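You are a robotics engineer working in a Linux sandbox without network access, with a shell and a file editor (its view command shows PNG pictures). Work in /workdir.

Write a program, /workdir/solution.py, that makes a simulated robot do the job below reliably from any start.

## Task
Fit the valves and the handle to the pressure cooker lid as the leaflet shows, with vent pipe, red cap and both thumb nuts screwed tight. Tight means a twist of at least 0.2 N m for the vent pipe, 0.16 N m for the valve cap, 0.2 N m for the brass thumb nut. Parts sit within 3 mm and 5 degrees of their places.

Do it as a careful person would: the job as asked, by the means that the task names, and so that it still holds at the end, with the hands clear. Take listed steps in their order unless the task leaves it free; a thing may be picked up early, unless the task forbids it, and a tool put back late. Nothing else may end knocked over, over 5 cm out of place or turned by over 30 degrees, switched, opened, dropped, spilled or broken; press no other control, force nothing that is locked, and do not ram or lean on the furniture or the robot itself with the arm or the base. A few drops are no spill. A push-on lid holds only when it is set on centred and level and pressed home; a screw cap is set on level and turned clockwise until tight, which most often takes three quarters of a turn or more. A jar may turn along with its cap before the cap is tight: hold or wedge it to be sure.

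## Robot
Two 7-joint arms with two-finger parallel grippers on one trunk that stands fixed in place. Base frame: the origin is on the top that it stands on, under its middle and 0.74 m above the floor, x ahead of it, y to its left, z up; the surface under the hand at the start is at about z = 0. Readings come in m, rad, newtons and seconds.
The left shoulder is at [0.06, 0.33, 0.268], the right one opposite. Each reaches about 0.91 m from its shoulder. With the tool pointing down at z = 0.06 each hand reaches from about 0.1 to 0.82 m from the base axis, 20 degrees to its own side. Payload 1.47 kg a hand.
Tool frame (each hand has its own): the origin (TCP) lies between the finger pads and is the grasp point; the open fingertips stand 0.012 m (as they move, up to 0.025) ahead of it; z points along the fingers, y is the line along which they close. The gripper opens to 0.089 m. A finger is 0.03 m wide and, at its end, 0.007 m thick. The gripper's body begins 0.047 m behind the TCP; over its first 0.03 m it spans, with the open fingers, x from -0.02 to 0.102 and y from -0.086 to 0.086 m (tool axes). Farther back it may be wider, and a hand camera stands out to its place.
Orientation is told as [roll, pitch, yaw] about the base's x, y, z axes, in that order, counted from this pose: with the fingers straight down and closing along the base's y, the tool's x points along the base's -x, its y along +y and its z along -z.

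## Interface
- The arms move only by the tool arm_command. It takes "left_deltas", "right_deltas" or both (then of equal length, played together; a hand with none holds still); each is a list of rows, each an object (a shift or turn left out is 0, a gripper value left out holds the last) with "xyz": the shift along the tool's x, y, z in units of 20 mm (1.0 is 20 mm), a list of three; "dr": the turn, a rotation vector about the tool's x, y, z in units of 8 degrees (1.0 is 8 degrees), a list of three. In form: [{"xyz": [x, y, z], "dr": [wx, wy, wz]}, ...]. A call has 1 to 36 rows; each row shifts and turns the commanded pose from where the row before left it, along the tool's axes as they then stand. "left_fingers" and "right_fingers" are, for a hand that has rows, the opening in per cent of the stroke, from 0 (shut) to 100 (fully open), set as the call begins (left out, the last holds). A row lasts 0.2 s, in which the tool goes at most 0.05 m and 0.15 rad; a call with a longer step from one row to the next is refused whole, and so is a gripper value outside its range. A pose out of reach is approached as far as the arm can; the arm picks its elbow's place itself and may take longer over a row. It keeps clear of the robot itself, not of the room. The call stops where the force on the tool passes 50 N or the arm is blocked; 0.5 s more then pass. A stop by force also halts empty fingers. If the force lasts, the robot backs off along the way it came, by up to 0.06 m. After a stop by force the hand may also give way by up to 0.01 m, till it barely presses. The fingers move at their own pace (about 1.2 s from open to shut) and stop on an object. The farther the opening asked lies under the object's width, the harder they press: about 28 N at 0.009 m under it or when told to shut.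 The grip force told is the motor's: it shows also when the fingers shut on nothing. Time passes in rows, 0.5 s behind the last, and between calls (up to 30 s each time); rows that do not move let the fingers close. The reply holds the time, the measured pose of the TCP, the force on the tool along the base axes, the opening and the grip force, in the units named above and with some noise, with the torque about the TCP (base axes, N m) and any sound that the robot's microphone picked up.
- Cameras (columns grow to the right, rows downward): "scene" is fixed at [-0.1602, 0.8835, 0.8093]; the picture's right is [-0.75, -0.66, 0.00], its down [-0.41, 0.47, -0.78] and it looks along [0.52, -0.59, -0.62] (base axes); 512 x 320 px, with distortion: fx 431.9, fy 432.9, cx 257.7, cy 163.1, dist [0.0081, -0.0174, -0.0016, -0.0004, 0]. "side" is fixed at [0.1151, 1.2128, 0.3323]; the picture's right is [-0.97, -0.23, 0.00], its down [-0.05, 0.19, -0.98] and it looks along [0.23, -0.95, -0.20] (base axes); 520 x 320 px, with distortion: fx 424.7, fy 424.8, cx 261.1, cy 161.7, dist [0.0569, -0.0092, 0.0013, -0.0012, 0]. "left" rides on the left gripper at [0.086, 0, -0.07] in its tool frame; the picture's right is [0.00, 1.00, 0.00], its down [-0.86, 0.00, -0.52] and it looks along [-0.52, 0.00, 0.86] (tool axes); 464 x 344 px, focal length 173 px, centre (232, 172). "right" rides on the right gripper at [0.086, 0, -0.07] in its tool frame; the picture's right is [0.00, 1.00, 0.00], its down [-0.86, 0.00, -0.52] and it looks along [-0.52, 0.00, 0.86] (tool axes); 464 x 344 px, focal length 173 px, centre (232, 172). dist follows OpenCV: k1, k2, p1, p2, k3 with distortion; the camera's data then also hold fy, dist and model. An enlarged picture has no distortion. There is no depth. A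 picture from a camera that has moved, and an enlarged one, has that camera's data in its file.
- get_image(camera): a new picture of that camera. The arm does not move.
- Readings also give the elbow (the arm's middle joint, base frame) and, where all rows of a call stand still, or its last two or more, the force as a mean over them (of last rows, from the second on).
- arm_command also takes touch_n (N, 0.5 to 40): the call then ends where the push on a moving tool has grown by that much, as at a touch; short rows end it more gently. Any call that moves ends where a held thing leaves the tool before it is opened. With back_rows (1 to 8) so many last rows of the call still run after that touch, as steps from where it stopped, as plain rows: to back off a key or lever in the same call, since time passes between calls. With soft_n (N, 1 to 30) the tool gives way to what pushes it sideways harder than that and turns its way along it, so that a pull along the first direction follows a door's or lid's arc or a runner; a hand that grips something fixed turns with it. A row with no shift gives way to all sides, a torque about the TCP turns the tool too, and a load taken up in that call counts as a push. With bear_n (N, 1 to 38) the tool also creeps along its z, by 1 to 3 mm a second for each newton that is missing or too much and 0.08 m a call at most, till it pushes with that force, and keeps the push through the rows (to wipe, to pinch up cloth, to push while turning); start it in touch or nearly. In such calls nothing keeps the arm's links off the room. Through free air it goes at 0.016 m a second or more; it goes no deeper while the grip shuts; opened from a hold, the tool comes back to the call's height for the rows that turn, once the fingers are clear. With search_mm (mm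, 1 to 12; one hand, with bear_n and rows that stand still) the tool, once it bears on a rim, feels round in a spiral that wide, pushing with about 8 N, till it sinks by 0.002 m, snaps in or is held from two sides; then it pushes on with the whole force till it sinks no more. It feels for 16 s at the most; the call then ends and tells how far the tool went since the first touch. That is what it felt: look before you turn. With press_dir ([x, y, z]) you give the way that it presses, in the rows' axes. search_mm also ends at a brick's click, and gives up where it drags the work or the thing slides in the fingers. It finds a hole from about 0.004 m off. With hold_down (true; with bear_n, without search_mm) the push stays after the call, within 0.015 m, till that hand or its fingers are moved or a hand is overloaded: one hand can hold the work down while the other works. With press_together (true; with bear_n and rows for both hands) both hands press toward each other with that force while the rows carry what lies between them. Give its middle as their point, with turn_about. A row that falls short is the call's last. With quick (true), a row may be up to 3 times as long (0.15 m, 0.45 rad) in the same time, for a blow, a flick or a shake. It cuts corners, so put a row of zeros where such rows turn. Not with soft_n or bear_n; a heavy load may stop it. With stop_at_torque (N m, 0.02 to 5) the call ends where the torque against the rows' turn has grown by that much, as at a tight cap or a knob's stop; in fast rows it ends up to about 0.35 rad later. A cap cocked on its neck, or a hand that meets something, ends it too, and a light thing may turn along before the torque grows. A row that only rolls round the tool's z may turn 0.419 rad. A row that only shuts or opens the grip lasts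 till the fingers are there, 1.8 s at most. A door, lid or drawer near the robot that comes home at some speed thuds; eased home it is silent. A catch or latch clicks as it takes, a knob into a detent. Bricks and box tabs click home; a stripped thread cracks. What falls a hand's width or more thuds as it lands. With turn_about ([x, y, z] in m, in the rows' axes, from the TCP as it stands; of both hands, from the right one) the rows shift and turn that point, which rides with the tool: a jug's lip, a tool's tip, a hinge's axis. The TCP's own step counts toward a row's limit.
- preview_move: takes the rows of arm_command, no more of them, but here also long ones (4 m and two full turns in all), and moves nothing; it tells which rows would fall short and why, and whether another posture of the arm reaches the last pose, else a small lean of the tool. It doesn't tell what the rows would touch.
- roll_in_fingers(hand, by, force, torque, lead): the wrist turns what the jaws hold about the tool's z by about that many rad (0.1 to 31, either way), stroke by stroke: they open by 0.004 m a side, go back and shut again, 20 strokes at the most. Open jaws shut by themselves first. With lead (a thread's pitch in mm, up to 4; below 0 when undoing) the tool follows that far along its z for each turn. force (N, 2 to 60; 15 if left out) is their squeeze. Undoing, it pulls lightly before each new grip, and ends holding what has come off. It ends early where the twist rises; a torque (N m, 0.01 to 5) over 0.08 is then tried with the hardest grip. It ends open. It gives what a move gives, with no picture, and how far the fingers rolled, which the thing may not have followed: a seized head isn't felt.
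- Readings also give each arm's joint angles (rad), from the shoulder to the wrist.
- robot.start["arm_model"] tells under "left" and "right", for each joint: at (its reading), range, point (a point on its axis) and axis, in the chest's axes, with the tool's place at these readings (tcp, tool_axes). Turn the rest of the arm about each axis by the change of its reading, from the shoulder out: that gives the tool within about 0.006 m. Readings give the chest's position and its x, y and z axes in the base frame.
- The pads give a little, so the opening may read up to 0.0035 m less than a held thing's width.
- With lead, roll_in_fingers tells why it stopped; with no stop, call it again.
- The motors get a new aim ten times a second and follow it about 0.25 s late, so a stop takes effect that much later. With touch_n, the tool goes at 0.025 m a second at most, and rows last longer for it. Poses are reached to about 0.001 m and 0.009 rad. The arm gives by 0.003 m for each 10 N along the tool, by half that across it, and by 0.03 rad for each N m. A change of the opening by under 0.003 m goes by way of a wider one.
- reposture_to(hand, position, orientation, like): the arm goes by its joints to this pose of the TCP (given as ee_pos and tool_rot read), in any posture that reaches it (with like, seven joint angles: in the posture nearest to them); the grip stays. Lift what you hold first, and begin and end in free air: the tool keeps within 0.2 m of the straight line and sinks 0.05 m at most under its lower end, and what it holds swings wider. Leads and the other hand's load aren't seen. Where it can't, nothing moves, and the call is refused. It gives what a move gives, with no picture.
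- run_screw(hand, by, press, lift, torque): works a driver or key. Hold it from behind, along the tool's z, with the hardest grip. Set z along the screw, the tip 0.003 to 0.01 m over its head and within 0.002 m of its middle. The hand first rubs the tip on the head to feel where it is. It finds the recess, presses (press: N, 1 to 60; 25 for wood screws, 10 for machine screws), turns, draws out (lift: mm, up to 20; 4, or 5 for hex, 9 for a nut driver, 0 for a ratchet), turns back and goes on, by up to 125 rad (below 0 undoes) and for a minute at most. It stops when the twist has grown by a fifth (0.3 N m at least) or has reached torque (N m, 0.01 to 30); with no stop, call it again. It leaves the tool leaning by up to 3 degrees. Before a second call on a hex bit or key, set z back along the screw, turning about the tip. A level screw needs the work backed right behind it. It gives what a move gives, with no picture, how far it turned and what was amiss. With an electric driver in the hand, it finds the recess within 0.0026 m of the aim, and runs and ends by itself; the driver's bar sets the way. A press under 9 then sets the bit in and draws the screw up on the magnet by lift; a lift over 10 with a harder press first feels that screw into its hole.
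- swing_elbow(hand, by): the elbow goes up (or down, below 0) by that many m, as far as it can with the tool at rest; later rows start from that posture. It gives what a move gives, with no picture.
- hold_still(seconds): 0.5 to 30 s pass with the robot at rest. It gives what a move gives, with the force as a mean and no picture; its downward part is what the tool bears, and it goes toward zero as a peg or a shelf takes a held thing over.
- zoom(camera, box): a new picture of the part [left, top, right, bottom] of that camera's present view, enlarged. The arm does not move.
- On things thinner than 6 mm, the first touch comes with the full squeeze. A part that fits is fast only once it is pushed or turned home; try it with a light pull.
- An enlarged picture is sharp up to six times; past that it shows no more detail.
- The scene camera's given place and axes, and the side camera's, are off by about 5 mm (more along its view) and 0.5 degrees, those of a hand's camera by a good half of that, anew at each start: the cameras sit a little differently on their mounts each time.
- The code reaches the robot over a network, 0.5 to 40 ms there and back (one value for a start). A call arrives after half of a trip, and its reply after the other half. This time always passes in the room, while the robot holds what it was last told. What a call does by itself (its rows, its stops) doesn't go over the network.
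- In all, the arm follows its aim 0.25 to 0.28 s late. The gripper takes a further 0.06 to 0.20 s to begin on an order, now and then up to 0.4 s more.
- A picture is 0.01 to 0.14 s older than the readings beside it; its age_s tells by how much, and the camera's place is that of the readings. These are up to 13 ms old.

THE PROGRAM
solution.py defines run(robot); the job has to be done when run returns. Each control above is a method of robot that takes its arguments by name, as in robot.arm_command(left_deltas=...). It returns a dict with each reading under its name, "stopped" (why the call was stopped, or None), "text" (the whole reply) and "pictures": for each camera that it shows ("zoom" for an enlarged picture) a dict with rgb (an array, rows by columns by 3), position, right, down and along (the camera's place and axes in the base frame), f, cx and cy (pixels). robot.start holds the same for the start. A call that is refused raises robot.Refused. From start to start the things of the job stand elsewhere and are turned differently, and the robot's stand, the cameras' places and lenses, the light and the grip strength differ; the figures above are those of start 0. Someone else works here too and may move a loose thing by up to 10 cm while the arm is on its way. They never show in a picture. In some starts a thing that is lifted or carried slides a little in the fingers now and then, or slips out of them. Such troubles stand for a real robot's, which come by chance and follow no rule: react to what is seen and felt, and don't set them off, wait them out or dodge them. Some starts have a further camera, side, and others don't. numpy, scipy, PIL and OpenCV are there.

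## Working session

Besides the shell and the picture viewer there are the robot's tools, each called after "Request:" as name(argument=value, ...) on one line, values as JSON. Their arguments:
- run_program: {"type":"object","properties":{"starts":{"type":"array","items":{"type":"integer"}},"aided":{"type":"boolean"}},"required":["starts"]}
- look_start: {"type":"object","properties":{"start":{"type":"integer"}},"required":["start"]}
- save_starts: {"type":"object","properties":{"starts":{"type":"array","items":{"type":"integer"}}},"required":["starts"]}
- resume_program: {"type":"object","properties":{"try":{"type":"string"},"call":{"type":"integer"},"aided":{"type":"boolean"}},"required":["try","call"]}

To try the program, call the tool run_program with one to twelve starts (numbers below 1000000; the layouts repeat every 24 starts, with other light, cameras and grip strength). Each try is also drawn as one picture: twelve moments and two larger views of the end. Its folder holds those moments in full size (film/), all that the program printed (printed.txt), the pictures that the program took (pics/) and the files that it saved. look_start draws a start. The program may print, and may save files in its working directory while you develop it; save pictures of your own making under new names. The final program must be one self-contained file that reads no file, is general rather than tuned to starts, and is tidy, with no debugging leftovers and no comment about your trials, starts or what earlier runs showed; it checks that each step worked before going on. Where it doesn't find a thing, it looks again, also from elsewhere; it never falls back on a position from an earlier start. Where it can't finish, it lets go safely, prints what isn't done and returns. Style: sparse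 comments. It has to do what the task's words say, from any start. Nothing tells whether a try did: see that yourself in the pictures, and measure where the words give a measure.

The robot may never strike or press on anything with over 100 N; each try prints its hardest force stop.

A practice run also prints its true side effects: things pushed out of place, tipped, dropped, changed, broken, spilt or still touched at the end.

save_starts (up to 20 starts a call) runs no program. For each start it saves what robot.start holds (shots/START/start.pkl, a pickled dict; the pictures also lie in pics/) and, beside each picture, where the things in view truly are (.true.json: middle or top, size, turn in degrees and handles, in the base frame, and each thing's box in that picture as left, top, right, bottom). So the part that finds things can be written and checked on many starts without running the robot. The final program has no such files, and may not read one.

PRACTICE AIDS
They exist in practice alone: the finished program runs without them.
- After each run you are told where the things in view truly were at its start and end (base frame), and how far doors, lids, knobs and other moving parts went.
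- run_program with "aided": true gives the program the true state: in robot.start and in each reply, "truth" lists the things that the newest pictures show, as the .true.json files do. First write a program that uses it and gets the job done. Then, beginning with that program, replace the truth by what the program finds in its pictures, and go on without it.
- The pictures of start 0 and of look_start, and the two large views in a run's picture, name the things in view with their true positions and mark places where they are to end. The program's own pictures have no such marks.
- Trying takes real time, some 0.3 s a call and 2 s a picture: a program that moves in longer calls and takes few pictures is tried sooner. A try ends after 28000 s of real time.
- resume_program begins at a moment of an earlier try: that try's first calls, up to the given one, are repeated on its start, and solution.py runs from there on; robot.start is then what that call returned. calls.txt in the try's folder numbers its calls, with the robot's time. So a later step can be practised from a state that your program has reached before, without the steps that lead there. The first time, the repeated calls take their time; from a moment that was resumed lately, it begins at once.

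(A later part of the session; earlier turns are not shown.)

```bash
cd /workdir; cat src/a_geom.py src/b_shapes.py src/c_view.py
```

```text
"""Fits washer, vent pipe, plunger, cap, handle, thumb nuts and weight to the pressure cooker lid."""
from collections import namedtuple
from functools import cache

import cv2
import numpy as np
from scipy.optimize import least_squares
from scipy.spatial.distance import cdist
from scipy.spatial.transform import Rotation

MM = 0.001
UP = np.array([0.0, 0.0, 1.0])
TOOL_DOWN = np.diag([-1.0, 1.0, -1.0])


class Failed(Exception):
    """A step did not work."""


def unit(v):
    return v / np.maximum(np.linalg.norm(v, axis=-1, keepdims=True), 1e-12)


def wrap(angle):
    return (angle + np.pi) % (2 * np.pi) - np.pi


def turn(vector):
    return cv2.Rodrigues(np.array(vector, float))[0]


def turn_of(matrix):
    return Rotation.from_matrix(matrix).as_rotvec()


def about_z(angle):
    return turn([0, 0, angle])


def about_y(angle):
    return turn([0, angle, 0])


def heading(v):
    return np.arctan2(v[1], v[0])


def angle_between(a, b):
    return np.arccos(np.clip(unit(a) @ unit(b), -1, 1))


class Pose:
    def __init__(self, p=(0, 0, 0), R=np.eye(3)):
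        self.p, self.R = np.array(p, float), np.array(R, float)

    def __matmul__(self, other):
        return Pose(self(other.p), self.R @ other.R)

    def __call__(self, points):
        return np.asarray(points) @ self.R.T + self.p

    def inverse(self):
        return Pose(-self.R.T @ self.p, self.R.T)

    def shifted(self, by):
        return Pose(self.p + by, self.R)

    @property
    def axis(self):
        return self.R[:, 2]


def aligning(a, b):
    """The shortest turn that takes direction a to direction b."""
    return turn(unit(np.cross(a, b)) * angle_between(a, b))


def tool_pose(p, yaw, lean=0.0):
    """Fingers down, turned by yaw and leaning about the line along which they close."""
    return Pose(p, about_z(yaw) @ about_y(lean) @ TOOL_DOWN)


# ---------------------------------------------------------------- shapes (sizes in mm)

def circle(r, z, x=0.0, y=0.0, count=48):
    a = np.linspace(0, 2 * np.pi, count, endpoint=False)
    return (np.c_[x + r * np.cos(a), y + r * np.sin(a), np.full(count, z)],
            np.c_[-np.sin(a), np.cos(a), np.zeros(count)])


def line(a, b, spacing):
    count = max(2, int(np.linalg.norm(b - a) / spacing))
    t = (np.arange(count)[:, None] + 0.5) / count
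    return a + t * (b - a), np.tile(unit(b - a), (count, 1))


def gap_of(excess):
    """Signed distance to a solid from how far a point lies beyond each of its faces."""
    return np.linalg.norm(np.maximum(excess, 0), axis=-1) + np.minimum(excess.max(-1), 0)


class Shape:
    def contour(self, eye):
        """Points and tangents of the edges that show from eye."""
        P, T = (np.vstack(x) for x in zip(*self.edges(eye)))
        steps = np.geomspace(0.5 * MM, 2 * self.reach, 24)[:, None, None]
        shown = ~self.inside(P + steps * unit(eye - P)).any(0)
        return P[shown], T[shown]

    def inside(self, P):
        return self.distance(P) < -0.1 * MM


class Round(Shape):
    """A turned part: (radius, height) from foot to top, which of these show as rims, and its bores."""

    def __init__(self, profile, rims, bores=()):
        self.profile = np.array(profile, float) * MM
        self.rims = [self.profile[i] for i in rims]
        self.bores = [np.array(b) * MM for b in bores]
        self.radius, self.height = self.profile.max(0)
        self.middle = UP * self.height / 2
        self.reach = np.hypot(self.radius, self.height / 2)
        self.corners = np.vstack([circle(r, z, count=12)[0] for r, z in self.profile])
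        self.walls = [(a, b) for a, b in zip(self.profile, self.profile[1:]) if b[1] > a[1]]

    def inside(self, P):
        r = np.interp(P[..., 2], self.profile[:, 1], self.profile[:, 0])
        return (np.abs(P[..., 2] - self.height / 2) < self.height / 2 - 0.1 * MM) & (
            np.hypot(P[..., 0], P[..., 1]) < r - 0.1 * MM)

    def distance(self, P):
        r, z = np.hypot(P[..., 0], P[..., 1]), P[..., 2]
        return np.min([gap_of(np.stack([r - max(a[0], b[0]), a[1] - z, z - b[1]], -1))
                       for a, b in self.walls], axis=0)

    def edges(self, eye):
        spacing = self.radius / 8
        rims = self.rims + [(r, z) for r, z in self.bores if (eye[2] > z) == (z > 0)]
        out = [circle(r, z, count=max(10, int(2 * np.pi * r / spacing))) for r, z in rims]
        for (r0, z0), (r1, z1) in self.walls:
            c = (r0 + (r1 - r0) / (z1 - z0) * (eye[2] - z0)) / (np.hypot(*eye[:2]) + 1e-9)
            if z1 - z0 > 3.5 * MM and abs(c) < 1:
                for a in heading(eye) + np.arccos(c) * np.array([-1, 1]):
                    d = np.array([np.cos(a), np.sin(a), 0])
                    out.append(line(r0 * d + z0 * UP, r1 * d + z1 * UP, spacing))
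        return out

    def lowest(self, R):
        return (self.profile[:, 1] * R[2, 2] - self.profile[:, 0] * np.hypot(*R[2, :2])).min()


class Blocks(Shape):
    """A part made of boxes (x0, x1, y0, y1, z0, z1, rounding of the corners) and its holes (r, z, x, y)."""

    def __init__(self, boxes, holes=()):
        boxes = np.array(boxes, float) * MM
        self.low, self.high, self.rounding = boxes[:, 0:6:2], boxes[:, 1:6:2], boxes[:, 6]
        self.holes = [np.array(h) * MM for h in holes]
        self.middle = (self.low.min(0) + self.high.max(0)) / 2
        self.height = self.high[:, 2].max()
        self.reach = np.linalg.norm(self.high.max(0) - self.middle)
        self.corners = np.array([np.where([i & 1, i & 2, i & 4], b, a)
                                 for a, b in zip(self.low, self.high) for i in range(8)])

    def distance(self, P):
        P = P[..., None, :]
        return gap_of(np.maximum(self.low - P, P - self.high)).min(-1)

    def edges(self, eye):
        out = [circle(*hole, count=20) for hole in self.holes if (eye[2] > hole[1]) == (hole[1] > 0)]
        for low, high, rounding in zip(self.low, self.high, self.rounding):
            for k, i, j in (0, 1, 2), (1, 2, 0), (2, 0, 1):
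                for si, sj in (0, 0), (0, 1), (1, 0), (1, 1):
                    a, b = low.copy(), high.copy()
                    a[i] = b[i] = (low, high)[si][i]
                    a[j] = b[j] = (low, high)[sj][j]
                    a[k], b[k] = a[k] + rounding, b[k] - rounding
                    outline = ((eye[i] > a[i]) == si) != ((eye[j] > a[j]) == sj)
                    if outline and b[k] - a[k] > 5 * MM:
                        P, T = line(a, b, self.reach / 35)
                        alone = (gap_of(np.maximum(self.low - P[:, None], P[:, None] - self.high)) < 1e-4).sum(1) < 2
                        out.append((P[alone], T[alone]))
        return out

    def lowest(self, R):
        return (self.corners @ R[2]).min()


class Assembly(Shape):
    """Shapes at their poses; only those in drawn count for the edges."""

    def __init__(self, members, drawn=None):
        self.members, self.drawn = members, drawn or members
        self.middle = np.mean([pose(shape.middle) for shape, pose in self.drawn], axis=0)
        self.reach = max(np.linalg.norm(pose(shape.middle) - self.middle) + shape.reach for shape, pose in members)

    def inside(self, P):
        return np.any([shape.inside(pose.inverse()(P)) for shape, pose in self.members], axis=0)

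    def edges(self, eye):
        return [(pose(P), T @ pose.R.T) for shape, pose in self.drawn for P, T in shape.edges(pose.inverse()(eye))]


SHAPES = {
    "washer": Round([(12.9, 0), (12.9, 4)], [0, 1], [(5.3, 4), (5.3, 0)]),
    "vent pipe": Round([(13.3, 0), (13.3, 14), (3.55, 14.6), (3.55, 35), (1.8, 39.3)], [0, 1, 2, 4], [(5, 0)]),
    "plunger": Round([(3.9, 0), (3.9, 11.5), (6.4, 11.5), (6.4, 21), (5.1, 22.7)], [0, 2, 3, 4]),
    "cap": Round([(13.8, 0), (13.8, 26), (13.4, 29.2), (5, 31)], [0, 1, 2], [(8.5, 0)]),
    "handle": Blocks([(41, 104, -15, 15, 0, 6, 7), (-104, -41, -15, 15, 0, 6, 7),
                      (41, 50, -11, 11, 6, 39, 2), (-50, -41, -11, 11, 6, 39, 2),
                      (-50, 50, -11.2, 11.2, 39, 49.2, 4)],
                     [(4, z, x, 0) for x in (-85.5, 85.5) for z in (0, 6)]),
    "nut": Round([(12.7, 0), (12.7, 15)], [0, 1], [(3.6, 15), (3.6, 0)]),
    "weight": Round([(16, 0), (16, 19), (15.8, 21.4), (7.3, 21.4), (10.7, 34), (8.9, 37.3)],
                    [0, 2, 3, 4, 5], [(4, 0)]),
}
LID = Round([(152, 0), (152, 13), (142, 14), (142, 22), (120, 36.5)], [1])
STUB = Round([(4.85, 0), (4.85, 8.3), (3.9, 8.3), (3.9, 10.9)], [0, 1, 3])
SEAT = Round([(7.9, 0), (7.9, 13.1)], [0, 1], [(4.5, 13.1)])
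STUD = Round([(3, 0), (3, 22), (2, 23.5)], [2])
ON_LID = {name: (shape, Pose([x * MM, y * MM, LID.height])) for name, shape, x, y in [
    ("stub", STUB, -50, 55), ("seat", SEAT, 50, 55), ("stud 1", STUD, -85.5, -35), ("stud 2", STUD, 85.5, -35)]}
BOARD = Blocks([(-75, 75, -55, 55, 0, 8, 1), (-49.5, -40.5, 6, 50, 8, 16, 1), (37, 53, 20, 36, 8, 20, 8)])
WASHER_ON_BOARD = np.array([-45, 28, 16]) * MM


# ---------------------------------------------------------------- pictures

RESTING = np.array([5 * MM, 5 * MM, 0, 0, 0, 0.1])


class View:
    """A picture with its camera; mount is the camera's error in its own axes."""

    def __init__(self, picture, mount=Pose()):
        self.rgb = picture["rgb"]
        self.size = np.array(self.rgb.shape[1::-1])
        self.f = np.array([picture["f"], picture.get("fy", picture["f"])])
        self.centre = np.array([picture["cx"], picture["cy"]]) - 0.5
        self.dist = np.array(picture.get("dist", np.zeros(5)))
        axes = np.c_[picture["right"], picture["down"], picture["along"]]
        self.told = Pose(picture["position"], Rotation.from_matrix(axes).as_matrix())
        self.pose = self.told @ mount
        self.log = np.log(self.rgb.astype(np.float32) + 20)
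        self.smooth = cv2.GaussianBlur(self.log, (0, 0), 1.0)
        self.blind = np.zeros(self.rgb.shape[:2], np.uint8)

    def bend(self, xy):
        r2 = np.minimum((xy ** 2).sum(-1, keepdims=True), 1)
        return 1 + r2 * (self.dist[0] + r2 * self.dist[1])

    def depth(self, P):
        return (P - self.pose.p) @ self.pose.axis

    def pixel(self, P):
        d = (P - self.pose.p) @ self.pose.R
        xy = d[..., :2] / np.maximum(d[..., 2:], 1e-6)
        return self.centre + self.f * xy * self.bend(xy)

    def on_level(self, uv, z):
        xy = (np.asarray(uv) - self.centre) / self.f
        xy = xy / self.bend(xy)
        ray = np.concatenate([xy, np.ones_like(xy[..., :1])], -1) @ self.pose.R.T
        return self.pose.p + ray * (z - self.pose.p[2]) / np.minimum(ray[..., 2:], -1e-3)

    def shows(self, uv, border=0):
        i = np.clip(uv, 0, self.size - 1).round().astype(int)
        within = ((uv >= border) & (uv <= self.size - 1 - border)).all(-1)
        return within & (self.blind[i[..., 1], i[..., 0]] == 0)

    def cover(self, balls):
        """A mask of the pixels that balls hide."""
        mask = np.zeros_like(self.blind)
        balls = balls[self.depth(balls[:, :3]) > 1.1 * balls[:, 3]]
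        ray = balls[:, :3] - self.pose.p
        u = unit(np.cross(ray, self.pose.R[:, 0] + 0.01))
        v = unit(np.cross(ray, u))
        ring = circle(1.08, 0, count=10)[0]
        rims = balls[:, None, :3] + balls[:, None, 3:] * (ring[:, :1] * u[:, None] + ring[:, 1:2] * v[:, None])
        for rim in np.clip(self.pixel(rims), -1e4, 1e4):
            cv2.fillConvexPoly(mask, rim.round().astype(np.int32), 1)
        return mask

    def sample(self, image, uv):
        uv = np.clip(uv, -1e4, 1e4).astype(np.float32)
        grid = uv if uv.ndim == 3 else uv[None]
        values = cv2.remap(image, grid[..., 0], grid[..., 1], cv2.INTER_LINEAR, borderMode=cv2.BORDER_REPLICATE)
        return values if uv.ndim == 3 else values[0]

    def outline(self, shape, pose):
        """A shape's edges in the world and in the picture, with their normals there."""
        P, T = shape.contour(pose.inverse()(self.pose.p))
        P = pose(P)
        uv = self.pixel(P)
        t = unit(self.pixel(P + 1e-4 * T @ pose.R.T) - uv)
        return P, uv, np.c_[-t[:, 1], t[:, 0]]

    def nearest_edges(self, uv, normal, reach):
        offsets = np.arange(-reach - 1, reach + 1.1, 0.5)
        values = self.sample(self.smooth, uv[:, None] + offsets[:, None] * normal[:, None])
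        slope = np.linalg.norm(values[:, 2:] - values[:, :-2], axis=2)
        before, here, after = slope[:, :-2], slope[:, 1:-1], slope[:, 2:]
        offsets = offsets[2:-2]
        merit = np.sqrt(here) * ((here >= before) & (here >= after)) * np.exp(-0.5 * (offsets / reach) ** 2)
        pick = np.arange(len(uv)), merit.argmax(1)
        bow = np.minimum(before[pick] - 2 * here[pick] + after[pick], -1e-6)
        found = merit[pick] > 0
        shift = offsets[pick[1]] + found * 0.25 * (before[pick] - after[pick]) / bow
        return shift, found * np.clip((here[pick] - 0.015) / 0.06, 0, 1)

    def edge_terms(self, shape, pose, reach):
        """For each edge point: where it is, its error in pixels, the error's gradient and a weight."""
        P, uv, normal = self.outline(shape, pose)
        shown = self.shows(uv, 2)
        if shown.sum() < 8:
            return np.zeros((0, 3)), np.zeros(0), np.zeros((0, 3)), np.zeros(0)
        P, uv, normal = P[shown], uv[shown], normal[shown]
        shift, strength = self.nearest_edges(uv, normal, reach)
        gradient = np.stack([((self.pixel(P + d) - uv) * normal).sum(1) for d in np.eye(3) * 1e-5], 1) / 1e-5
        return P, shift, gradient, strength

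    def support(self, shape, pose):
        """The share of a shape's edges that the picture bears out, and their length in the picture."""
        P, shift, _, strength = self.edge_terms(shape, pose, 2)
        if len(P) < 0.5 * len(self.outline(shape, pose)[0]) or not len(P):
            return 0.0
        return float((strength * np.exp(-0.5 * (shift / 1.6) ** 2)).mean())

    def edge_maps(self, step):
        """Edge strength in eight directions, at one pixel in step."""
        small = cv2.resize(cv2.GaussianBlur(self.log, (0, 0), 0.5 * step), None, fx=1 / step, fy=1 / step,
                           interpolation=cv2.INTER_AREA)
        gx, gy = cv2.Sobel(small, -1, 1, 0) / 8, cv2.Sobel(small, -1, 0, 1) / 8
        along = [np.linalg.norm(gx * np.cos(a) + gy * np.sin(a), axis=2) for a in np.arange(8) * np.pi / 8]
        maps = [np.tanh(np.maximum(along[k] - along[k - 4], 0) / 0.07) for k in range(8)]
        return np.array([m - 0.6 * cv2.blur(m, (9, 9)) for m in maps], np.float32)


def solve_weighted(J, error, weight, prior, x, reach):
    """A robust least-squares step from x, drawn toward zero by prior."""
    step = np.zeros(len(x))
    for _ in range(4):
        w = weight / (1 + ((error - J @ step) / max(0.7, reach / 3)) ** 2)
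        step = np.linalg.solve(J.T @ (w[:, None] * J) + np.diag(prior), J.T @ (w * error) - prior * x)
    return step


def refine(views, shape, pose, slack, axes=np.eye(3), reaches=(8, 5, 3, 2, 2)):
    """Fits a pose to the edges. slack: how far it may shift along and turn about axes."""
    x, start, pivot = np.zeros(6), pose, pose(shape.middle)
    prior = 1 / np.maximum(slack, 1e-5) ** 2
    for reach in reaches:
        P, shift, gradient, strength = (np.concatenate(a) for a in
                                        zip(*[v.edge_terms(shape, pose, reach) for v in views]))
        if len(P) < 8:
            break
        J = np.c_[gradient @ axes, np.cross(P - pose(shape.middle), gradient) @ axes]
        x += solve_weighted(J, shift, strength * 40 / len(P), prior, x, reach)
        R = turn(axes @ x[3:]) @ start.R
        pose = Pose(pivot + axes @ x[:3] - R @ shape.middle, R)
    return pose


def locate(view, shape, pose, within):
    """Looks for a shape near a pose, resting in the same way; also tells how well it fits."""
    pose = refine([view], shape, slide(view, shape, [pose], within, 1)[0], RESTING)
    return pose, view.support(shape, pose)


def slide(view, shape, guesses, within, keep=3):
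    """Slides each guessed pose over the picture, by up to within (m); the best few, at their own heights."""
    scale = view.f[0] / view.depth(guesses[0](shape.middle))
    step = int(np.clip(round(scale * min(shape.reach, 0.02) / 25), 1, 3))
    span = int(np.clip(within * scale / step, 2, view.size[0] / step))
    maps = np.pad(view.edge_maps(step), ((0, 0), (2 * span, 2 * span), (2 * span, 2 * span)))
    rated = []
    for guess in guesses:
        _, uv, normal = view.outline(shape, guess)
        cells = ((uv + 0.5) / step - 0.5).round().astype(int) + span
        bins = (np.arctan2(normal[:, 1], normal[:, 0]) * 8 / np.pi).round().astype(int) % 8
        total = np.zeros((2 * span + 1, 2 * span + 1), np.float32)
        for (u, v), k in zip(cells, bins):
            if 0 <= u < maps.shape[2] - 2 * span and 0 <= v < maps.shape[1] - 2 * span:
                total += maps[k, v:v + 2 * span + 1, u:u + 2 * span + 1]
        _, best, _, at = cv2.minMaxLoc(total)
        middle = guess(shape.middle)
        moved = view.on_level(view.pixel(middle) + (np.array(at) - span) * step, middle[2])
        rated.append((best / (len(uv) + 20), guess.shifted(moved - middle)))
    return [pose for _, pose in sorted(rated, key=lambda r: -r[0])[:keep]]
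```

```bash
cd /workdir; cat src/d_table.py src/e_body.py src/f_room.py src/g_arm.py
```

```text
# ---------------------------------------------------------------- the table from above

def chroma(rgb, blur=0.7):
    """Log ratios red/green and green/blue."""
    log = np.log(cv2.GaussianBlur(rgb.astype(np.float32), (0, 0), blur) + 8)
    return log[..., :2] - log[..., 1:]


def wood_and_grey(view):
    """The chroma of the table and of colourless things in a wide picture."""
    c = chroma(view.rgb).reshape(-1, 2)
    level = np.percentile(c[:, 0], 95) - 0.12
    for _ in range(5):
        wood, grey = np.median(c[c[:, 0] > level], axis=0), np.median(c[c[:, 0] <= level], axis=0)
        level = 0.55 * wood[0] + 0.45 * grey[0]
    return wood, grey


class TableMap:
    """Where pictures have shown bare wood."""
    CELL = 0.005
    LOW = np.array([-0.8, -1.3])
    COUNT = (420, 520)

    def __init__(self):
        cells = np.stack(np.meshgrid(*map(np.arange, self.COUNT), indexing="ij"), -1)
        self.points = np.dstack([self.LOW + cells * self.CELL, np.zeros(self.COUNT)])
        self.wood = np.zeros(self.COUNT, bool)
        self.other = np.zeros(self.COUNT, bool)

    def add(self, view):
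        wood, grey = wood_and_grey(view)
        if wood[0] - grey[0] < 0.15:
            return
        uv = view.pixel(self.points)
        ray = unit(self.points - view.pose.p)
        shown = view.shows(uv, 1) & (ray[..., 2] < -0.3) & (ray @ view.pose.axis > 0.4)
        woody = view.sample(chroma(view.rgb)[..., 0], uv) > 0.55 * wood[0] + 0.45 * grey[0]
        self.other |= shown & ~woody
        found = cv2.morphologyEx((shown & woody).astype(np.uint8), cv2.MORPH_OPEN, np.ones((5, 5)))
        _, labels, stats, _ = cv2.connectedComponentsWithStats(found)
        self.wood |= (found > 0) & (stats[labels, cv2.CC_STAT_AREA] * self.CELL ** 2 > 0.02)

    def outline(self):
        """The middle, axes and half sides of the rectangle round the wood."""
        middle, sides, angle = cv2.minAreaRect(self.points[self.wood][:, :2].astype(np.float32))
        return Pose([*middle, 0], about_z(np.radians(angle))), np.array(sides) / 2

    def match(self, covered, bare, inset):
        """The place, at least inset within the table, that best suits a pattern of covered and bare cells."""
        frame, half = self.outline()
        box = tuple(slice(i.min(), i.max() + 1) for i in np.nonzero(self.wood))
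        wood, points = self.wood[box].astype(np.float32), self.points[box]
        hidden = (self.other & ~self.wood)[box].astype(np.float32)
        covered, bare = covered / covered.sum(), bare / bare.sum()
        rating = (cv2.filter2D(wood, -1, bare - 2 * covered, borderType=cv2.BORDER_CONSTANT)
                  + cv2.filter2D(hidden, -1, covered, borderType=cv2.BORDER_CONSTANT))
        rating[(np.abs(frame.inverse()(points)[..., :2]) > half - inset).any(-1)] = -1
        best = np.unravel_index(rating.argmax(), rating.shape)
        return rating[best], points[best].copy()

    def offsets(self, half):
        steps = np.arange(-half, half + 1) * self.CELL
        return np.stack(np.meshgrid(steps, steps, indexing="ij"), -1)

    def lid(self):
        r = np.linalg.norm(self.offsets(40), axis=2)
        return self.match(r < LID.radius, (r > LID.radius + 0.008) & (r < LID.radius + 0.04), 0.14)

    def leaflet(self, lid):
        """The leaflet's stand, which faces the lid; y points to its back."""
        rated = [(-1, Pose())]
        square = heading(self.outline()[0].R[:, 0]) + np.arange(4)[:, None] * np.pi / 2
        for yaw in (square + np.radians(np.arange(-15, 16, 3))).ravel():
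            R = about_z(yaw)
            x, y = np.moveaxis(self.offsets(54) @ R[:2, :2], -1, 0)
            stand = (np.abs(x) < 0.21) & (np.abs(y) < 0.096)
            beside = (np.abs(x) < 0.24) & (y > -0.126) & (y < -0.06) & ~stand
            rating, place = self.match(stand & (y < 0), beside, 0.05)
            if (place - lid) @ R[:, 1] > 0.2:
                rated.append((rating, Pose(place, R)))
        return max(rated, key=lambda r: r[0])


# ---------------------------------------------------------------- the robot's body

HAND_CAMERA = Pose([0.086, 0, -0.07], about_y(np.radians(-31.1)) @ about_z(np.pi / 2))
STROKE = 0.089


def fingertip(width):
    """How far the fingertips stand ahead of the TCP."""
    return np.interp(width, [0, 0.013, 0.022, 0.031, 0.045, 0.062, 0.089],
                     [0.0243, 0.0254, 0.0254, 0.0248, 0.0235, 0.0206, 0.0124])


def beads(a, b, radius, count):
    a, b = np.array([*a, radius]), np.array([*b, radius])
    return a + np.arange(count)[:, None] / (count - 1) * (b - a)


@cache
def finger_balls(width):
    """Balls (x, y, z, r) in the tool frame that fill the fingers."""
    tip, half, out = fingertip(width), width / 2, []
    for side in -1, 1:
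        for back, r in (0.0035, 0.0035), (0.010, 0.0038), (0.018, 0.0045), (0.027, 0.006), (0.037, 0.007):
            y = side * (half + r)
            out.append(beads([r - 0.015, y, tip - back], [0.015 - r, y, tip - back], r, 5 if r < 0.005 else 3))
    return np.vstack(out)


@cache
def hand_balls(width):
    """The same for knuckles, body, camera and wrist."""
    tip, half = fingertip(width), width / 2
    out = [beads([0.086, 0, -0.072], [0.04, 0, -0.12], 0.022, 4), beads([0, 0, -0.13], [0, 0, -0.26], 0.047, 4),
           beads([-0.05, 0, -0.09], [-0.05, 0, -0.12], 0.027, 2)]
    for side in -1, 1:
        out += [beads([0, side * (half + 0.016), tip - 0.055], [0, side * (half + 0.026), tip - 0.075], 0.018, 3),
                beads([0, side * (half + 0.026), tip - 0.075], [0, side * 0.035, -0.085], 0.018, 3),
                [[0, side * 0.016, -0.087, 0.038]]]
    return np.vstack(out)


MAST = np.vstack([beads([0, 0, 0.02], [0, 0, 0.07], 0.05, 3), beads([0.03, 0, 0.1], [-0.09, 0, 0.1], 0.04, 5),
                  beads([0, 0, 0.11], [-0.17, 0, 0.75], 0.028, 18), beads([-0.17, 0, 0.8], [-0.05, 0, 0.95], 0.1, 3)])


def placed(pose, balls):
    return np.c_[pose(balls[:, :3]), balls[:, 3]]


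def ball_gap(a, b):
    return (cdist(a[:, :3], b[:, :3]) - a[:, 3:] - b[:, 3]).min()


class Chain:
    """The kinematics of an arm."""

    def __init__(self, model, chest):
        self.at, self.range = np.array(model["at"]), np.array(model["range"])
        self.points, self.axes = chest(model["point"]), unit(np.array(model["axis"]) @ chest.R.T)
        self.tool = chest @ Pose(model["tcp"], Rotation.from_matrix(np.array(model["tool_axes"]).T).as_matrix())
        self.cross = np.array([np.cross(np.eye(3), a) for a in self.axes])
        self.shoulder = self.points[0]
        foot = self.shoulder * [1, 1, 0]
        self.column = np.vstack([beads(foot + 0.02 * UP, foot + 0.28 * UP, 0.05, 11), [[*(foot - 0.03 * UP), 0.072]]])

    def forward(self, q):
        """The tool's pose, and a point on each joint's axis and its direction."""
        a = (np.asarray(q) - self.at)[:, None, None]
        turns = np.eye(3) + np.sin(a) * self.cross + (1 - np.cos(a)) * self.cross @ self.cross
        R, t, points, axes = np.eye(3), np.zeros(3), [], []
        for point, axis, step in zip(self.points, self.axes, turns):
            points.append(R @ point + t)
            axes.append(R @ axis)
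            R = R @ step
            t = points[-1] - R @ point
        return Pose(t, R) @ self.tool, np.array(points), np.array(axes)

    def inverse(self, goal, q=None, swivel=0.0):
        """Joints for a tool pose, near q or else with the elbow up; None if there are none."""
        away = goal.p - 0.247 * goal.axis - self.shoulder
        if np.linalg.norm(away) > 0.725:
            return None
        if q is None:
            far = np.linalg.norm(away[:2])
            q = [np.sign(self.axes[0, 2]) * heading(away), 3 * far - 1.3, swivel, 3.6 - 3.3 * far, 0, 0.9, 0]
            q[6] = self.spin_for(q, goal)
        q, free = np.array(q, float), [0, 1, 3, 4, 5, 6]
        for _ in range(30):
            pose, points, axes = self.forward(q)
            error = np.r_[goal.p - pose.p, 0.3 * cv2.Rodrigues(goal.R @ pose.R.T)[0].ravel()]
            if np.linalg.norm(error) < 3e-4:
                q = wrap(q)
                return q if ((q > self.range[:, 0] + 0.05) & (q < self.range[:, 1] - 0.05)).all() else None
            J = np.vstack([np.cross(axes, pose.p - points).T, 0.3 * axes.T])[:, free]
            step = J.T @ np.linalg.solve(J @ J.T + 1e-4 * np.eye(6), error)
            q[free] += step * min(1, 0.5 / np.abs(step).max())
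        return None

    def spin_for(self, q, goal):
        pose, _, axes = self.forward(q)
        return np.sign(axes[6] @ pose.axis) * heading(pose.R.T @ goal.R[:, 0])

    def links(self, q):
        """The tool's pose and balls for the upper arm and for the forearm."""
        pose, (shoulder, _, upper, elbow, wrist, _, flange), axes = self.forward(q)
        up, out = unit(upper - shoulder), axes[4] * np.sign(axes[4] @ (wrist - elbow))
        axes = axes * np.sign(axes[0, 2])
        bend, root = shoulder + 0.07 * axes[1], wrist - 0.24 * out
        upper_arm = [beads(bend, bend + 0.1 * up, 0.052, 3), beads(shoulder + 0.16 * up, elbow, 0.052, 4)]
        forearm = [beads(elbow - 0.065 * axes[3], root - 0.04 * axes[3], 0.05, 3),
                   beads(root, wrist - 0.12 * out, 0.046, 3),
                   beads(wrist - 0.09 * out - 0.04 * axes[5], wrist - 0.06 * axes[5], 0.042, 3),
                   beads(wrist, flange - 0.097 * pose.axis, 0.044, 3)]
        return pose, np.vstack(upper_arm), np.vstack(forearm)


# ---------------------------------------------------------------- what stands where

class Thing:
    def __init__(self, kind, pose):
        self.kind, self.pose = kind, pose
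        self.shape = BOARD if kind == "board" else SHAPES[kind]

    @property
    def middle(self):
        return self.pose(self.shape.middle)


class Room:
    LEAFLET = np.array([[x, y, z] for x in (-0.21, 0.21) for y, z in ((-0.097, 0), (0.097, 0), (0.05, 0.265))])

    def __init__(self):
        self.map = TableMap()
        self.table, self.half, self.walls = Pose(), np.ones(2), []
        self.lid = self.leaflet = None
        self.loose = []
        self.on_lid = dict(ON_LID)

    def read_map(self):
        """Takes table, lid and leaflet from the map; tells whether they were plain to see."""
        if self.map.wood.sum() * self.map.CELL ** 2 < 0.1:
            return False
        self.table, self.half = self.map.outline()
        lid_rating, lid = self.map.lid()
        leaflet_rating, self.leaflet = self.map.leaflet(lid)
        self.lid = self.lid or Pose(lid)
        self.walls = []
        for k, side in (0, -1), (0, 1), (1, -1), (1, 1):
            normal = side * self.table.R[:, k]
            # Only the side that the leaflet faces is taken to be open.
            if normal @ self.leaflet.R[:, 1] > -0.7:
                edge = max(normal @ self.table.p + self.half[k], 0.06 * normal[0] + 0.33 * abs(normal[1]) + 0.07)
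                self.walls.append((normal, edge + 0.05))
        return min(lid_rating, leaflet_rating) > 1.5

    def on_table(self, P, inset=0.0):
        return (np.abs(self.table.inverse()(P)[..., :2]) < self.half - inset).all(-1)

    def solids(self, skip=()):
        out = [(t.shape, t.pose) for t in self.loose if t not in skip]
        if self.lid:
            out += [(LID, self.lid)] + [(s, self.lid @ p) for name, (s, p) in self.on_lid.items() if name not in skip]
        return out

    def gap_to_things(self, balls, skip=()):
        """The gap from balls to the table and all on it but the leaflet."""
        gap = (balls[:, 2] - balls[:, 3]).min()
        if gap < 0.16:
            for shape, pose in self.solids(skip):
                near = np.linalg.norm(balls[:, :3] - pose(shape.middle), axis=1) - balls[:, 3] < shape.reach + gap
                if near.any():
                    gap = min(gap, (shape.distance((balls[near, :3] - pose.p) @ pose.R) - balls[near, 3]).min())
        return gap

    def gap_to_leaflet(self, balls):
        if self.leaflet is None:
            return (balls[:, 2] - balls[:, 3]).min() - 0.19
        x, y, z = self.leaflet.inverse()(balls[:, :3]).T
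        faces = np.c_[np.abs(x) - 0.21, -0.874 * (y + 0.097) + 0.485 * z, y - 0.097, z - 0.265]
        return (faces.max(1) - balls[:, 3]).min()

    def gap_to_walls(self, balls):
        return min([(offset - balls[:, :3] @ normal - balls[:, 3]).min() for normal, offset in self.walls] + [1.0])

    def level(self, spot):
        """The height of what a part would rest on there."""
        if np.linalg.norm((spot - self.lid.p)[:2]) < LID.radius:
            return LID.height
        for board in (t for t in self.loose if t.kind == "board"):
            local = board.pose.inverse()(spot)[:2]
            under = ((local > BOARD.low[:, :2]) & (local < BOARD.high[:, :2])).all(1)
            if under.any():
                return BOARD.high[under, 2].max()
        return 0.0


# ---------------------------------------------------------------- an arm

Course = namedtuple("Course", "cost arm poses postures")


class Arm:
    def __init__(self, robot, side, room, readings):
        self.robot, self.side, self.room, self.readings = robot, side, room, readings
        chest = Pose(readings["chest position"], np.array(readings["chest axes"]).T)
        self.chain = Chain(readings["arm_model"][side], chest)
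        self.other = None
        self.mount, self.calibrated = Pose(), False
        self.wood, self.grey = wood_and_grey(View(readings["pictures"][side]))
        self.load = None  # a Thing whose pose is in the tool frame
        self.bias = np.zeros(3)  # the camera's place tells the tool's a little better than its own reading
        self.moving = False

    def call(self, control, **arguments):
        reply = getattr(self.robot, control)(**arguments)
        self.readings.update(reply)
        self.moving = control not in ("hold_still", "zoom", "get_image")
        note(self, control, arguments, reply)
        return reply

    @property
    def pose(self):
        R = Rotation.from_euler("xyz", self.readings[self.side + "_tool_rot"]).as_matrix()
        return Pose(self.readings[self.side + "_ee_pos"] + self.bias, R @ TOOL_DOWN)

    @property
    def q(self):
        return np.array(self.readings[self.side + "_joint angles"])

    @property
    def width(self):
        return self.readings[self.side + "_gripper_width"]

    def command(self, rows, **options):
        return self.call("arm_command", **{self.side + "_deltas": rows}, **options)

    def move(self, goal, step=0.02, **options):
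        """Goes in a straight line; tells why it stopped short, if it did."""
        start = self.pose
        shift, spin = goal.p - start.p, turn_of(start.R.T @ goal.R)
        count = int(np.clip(np.ceil(max(np.linalg.norm(shift) / step, np.linalg.norm(spin) / 0.1)), 1, 36))
        rows = [{"xyz": ((start.R @ turn(spin * k / count)).T @ shift / count / 0.02).tolist(),
                 "dr": (spin / count / np.radians(8)).tolist()} for k in range(count)]
        return self.command(rows, **options)["stopped"]

    def settle(self, goal, point=(0, 0, 0), within=0.5 * MM, tries=4):
        """Corrects until a point of the tool, seen from above, is where goal has it."""
        points = np.atleast_2d(point)
        for attempt in range(tries):
            error = self.pose(points) - goal(points)
            if np.linalg.norm(error[:, :2], axis=1).max() < within and np.abs(error[:, 2]).max() < 1.2 * MM:
                return
            gain = 1 if attempt == 0 else 0.7
            now = self.pose
            self.move(Pose(now.p + gain * (goal.p - now.p), turn(gain * turn_of(goal.R @ now.R.T)) @ now.R))

    def fingers(self, width):
        self.command([{}], **{self.side + "_fingers": float(np.clip(100 * width / STROKE, 0, 100))})

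    def rest(self):
        if self.moving:
            self.call("hold_still", seconds=0.5)

    def look(self, at=None, radius=0.0):
        """A picture from the hand, enlarged round a point if one is given."""
        self.rest()
        if at is None:
            return self.view_of(self.call("get_image", camera=self.side)["pictures"][self.side])
        x, y, z = (self.pose @ HAND_CAMERA @ self.mount).inverse()(at)
        z = max(z, 0.02)
        half = np.array([1.35, 1]) * np.clip(173 * radius * np.linalg.norm([x, y, z]) / z ** 2, 29, 171)
        middle = np.clip([232 + 173 * x / z, 172 + 173 * y / z], half, [464, 344] - half)
        box = np.r_[middle - half, middle + half].round().astype(int).tolist()
        return self.view_of(self.call("zoom", camera=self.side, box=box)["pictures"]["zoom"])

    def view_of(self, picture):
        view, width = View(picture, self.mount), round(self.width, 3)
        view.tool = view.told @ HAND_CAMERA.inverse()
        self.bias = self.bias + view.tool.p - self.pose.p
        hand = np.vstack([finger_balls(width), hand_balls(width)[10:]])
        hand[:, 3] += 1.5 * MM if self.calibrated else 5 * MM
        rest = np.vstack([*self.chain.links(self.q)[1:], self.other.balls(), MAST, self.chain.column,
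                          self.other.chain.column])
        view.blind = view.cover(np.vstack([placed(self.pose, hand), rest]))
        return view

    def balls(self, q=None, width=None):
        pose, upper, fore = self.chain.links(self.q if q is None else q)
        width = round(self.width if width is None else width, 3)
        return np.vstack([upper, fore, placed(pose, hand_balls(width)), placed(pose, finger_balls(width)[::4])])

    def room_for_hand(self, pose, width, skip=()):
        """Spare clearance of the hand alone at a pose."""
        hand, fingers = (placed(pose, f(round(width, 3))) for f in (hand_balls, finger_balls))
        both = np.vstack([hand, fingers])
        fixed = np.vstack([MAST, self.chain.column, self.other.chain.column])
        return min(self.room.gap_to_things(fingers, skip), self.room.gap_to_things(hand, skip) - 0.004,
                   self.room.gap_to_leaflet(both) - 0.02, self.room.gap_to_walls(both), ball_gap(both, fixed) - 0.003)

    def room_for_links(self, q):
        """Spare clearance of the links from all but the other arm's moving links."""
        pose, upper, fore = self.chain.links(q)
        links = np.vstack([upper[3:], fore])
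        hand = placed(pose, hand_balls(0.05))
        return min(self.room.gap_to_walls(links), self.room.gap_to_leaflet(links) - 0.025,
                   (links[:, 2] - links[:, 3]).min() - 0.1,
                   ball_gap(links, np.vstack([MAST, self.other.chain.column])) - 0.005,
                   ball_gap(fore[6:], self.chain.column), ball_gap(hand, np.vstack([upper, fore[:6]])))

    def room_in_transit(self, q, others):
        pose = self.chain.forward(q)[0]
        tips = placed(pose, finger_balls(round(self.width, 3))[::4])
        if self.load:
            tips = np.vstack([tips, np.c_[(pose @ self.load.pose)(self.load.shape.corners),
                                          np.zeros(len(self.load.shape.corners))]])
        gap = min(self.room_for_links(q), self.room_for_hand(pose, self.width), self.room.gap_to_things(tips) - 0.02,
                  self.room.gap_to_leaflet(tips) - 0.03,
                  ball_gap(tips, np.vstack([MAST, self.chain.column, self.other.chain.column])) - 0.005)
        return gap if others is None else min(gap, ball_gap(self.balls(q), others) - 0.02)

    def postures(self, poses):
        """Joints for poses that follow each other in short straight moves, and what they cost; or None."""
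        for swivel in 0, 0.5, -0.5:
            q, found, gap = None, [], 1.0
            for pose in poses:
                q = self.chain.inverse(pose, q, swivel)
                if q is None or abs(q[6]) > 2.65 or (found and np.abs(q - found[-1]).max() > 1.8):
                    return None
                found.append(q)
                gap = min(gap, self.room_for_links(q))
                if gap < 0:
                    break
            else:
                q = np.array(found)
                cost = (0.08 * (q[:, 6] ** 2).max() + 3 * max(0, q[:, 3].max() - 2.6) + 2 * max(0, 0.7 - q[:, 3].min())
                        + 10 * max(0, 0.05 - gap) + abs(swivel))
                return found, cost
        return None

    def best(self, options, width=STROKE, skip=(), shut=None):
        """The cheapest course among options of (cost, poses), or None."""
        best = None
        for cost, poses in sorted(options, key=lambda option: option[0]):
            if best and cost >= best.cost:
                break
            if any(self.room_for_hand(pose, width, skip) < 0 for pose in poses[::-1]):
                continue
            if shut and self.room_for_hand(poses[-1], shut, skip) < 0:
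                continue
            found = self.postures(poses)
            if found:
                cramped = sum(self.room_for_hand(poses[-1], width + more, skip) < 0 for more in (0.008, 0.02))
                cost += found[1] + 0.25 * cramped
                if best is None or cost < best.cost:
                    best = Course(cost, self, poses, found[0])
        return best

    @staticmethod
    def between(a, b):
        return np.linspace(a, b, 2 + int(np.abs((b - a) * [1, 1, 1, 1, 0.6, 0.6, 0.3]).max() / 0.04))

    def route(self, goal, others=None):
        """Postures that lead to goal in clear joint moves."""
        start = self.q
        floor = min(0, self.room_in_transit(start, others), self.room_in_transit(goal, others)) - 0.002

        def clear(path):
            steps = np.vstack([self.between(a, b) for a, b in zip([start] + path, path)])
            return all(self.room_in_transit(q, others) >= floor for q in np.vstack([steps[::5], steps]))

        def raised(q, height):
            pose = self.chain.forward(q)[0]
            inward = unit((self.chain.shoulder - pose.p) * [1, 1, 0])
            for pull in 0, 0.05, 0.1:
                higher = self.chain.inverse(pose.shifted(UP * max(0, height - pose.p[2]) + pull * inward), q)
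                if higher is not None:
                    return higher
            return q

        if clear([goal]):
            return [goal]
        for height in 0.17, 0.25, 0.34, 0.42:
            a, b = raised(start, height), raised(goal, height)
            for path in [a, goal], [b, goal], [a, b, goal]:
                if clear(path):
                    return path
        random = np.random.default_rng(0)
        for _ in range(300):
            a, b = (raised(q, random.uniform(0.1, 0.4)) for q in (start, goal))
            via = a + random.uniform(0, 1, 7) * (b - a) + random.normal(0, 0.3, 7) * [1, 1, 0.5, 1, 0.3, 0, 1]
            via[5] += (via[1] - a[1]) + (via[3] - a[3]) - (via[5] - a[5])
            if (via > self.chain.range[:, 0] + 0.1).all() and (via < self.chain.range[:, 1] - 0.1).all():
                if self.room_in_transit(via, others) >= floor and clear([a, via, b, goal]):
                    return [a, via, b, goal]
        raise Failed(f"no clear way for the {self.side} arm")

    def follow(self, path, last=None):
        for goal in path:
            start = self.q
            if np.abs(goal - start).max() < 0.004:
                continue
            trace = np.array([self.chain.forward(q)[0].p for q in np.linspace(start, goal, 9)])
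            legs = int(np.ceil(np.linalg.norm(np.diff(trace, axis=0), axis=1).sum() / 0.35 + 1e-6))
            for k, q in enumerate(np.linspace(start, goal, legs + 1)[1:], 1):
                pose = last if last and goal is path[-1] and k == legs else self.chain.forward(q)[0]
                turns = Rotation.from_matrix(pose.R @ TOOL_DOWN).as_euler("xyz")
                try:
                    reply = self.call("reposture_to", hand=self.side, position=pose.p.tolist(),
                                      orientation=turns.tolist(), like=q.tolist())
                except self.robot.Refused as refusal:
                    raise Failed(f"the {self.side} arm can't go there: {refusal}")
                if reply["stopped"]:
                    raise Failed(reply["stopped"])

    def travel(self, course):
        """Goes to the beginning of a course through free air, with the other arm out of the way of it all."""
        path = self.route(course.postures[0])
        swept = [q for a, b in zip([self.q] + path, path) for q in self.between(a, b)[::2]]
        self.other.make_way(np.vstack([self.balls(q) for q in swept + course.postures]))
        self.follow(path, course.poses[0])

    def make_way(self, balls):
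        if ball_gap(self.balls(), balls) > 0.045:
            return
        rated = []
        for azimuth in np.radians(np.arange(-150, 151, 15)):
            for radius, height in (0.3, 0.36), (0.42, 0.36), (0.3, 0.2), (0.42, 0.2):
                spot = self.chain.shoulder * [1, 1, 0] + about_z(azimuth) @ [radius, 0, height]
                q = self.chain.inverse(tool_pose(spot, azimuth + np.pi))
                if q is not None and self.room_in_transit(q, None) > 0.01:
                    q[6] = np.clip(self.q[6], -1.6, 1.6)
                    gap = ball_gap(self.balls(q), balls)
                    if gap > 0.005 and self.room_in_transit(q, None) > 0:
                        rated.append((min(gap, 0.2) - 0.01 * np.abs(q - self.q).max(), q))
        for _, q in sorted(rated, key=lambda r: -r[0])[:5]:
            try:
                return self.follow(self.route(q, self.other.balls()))
            except Failed:
                continue
        if ball_gap(self.balls(), balls) < 0.005:
            raise Failed(f"the {self.side} arm can't make way")
```

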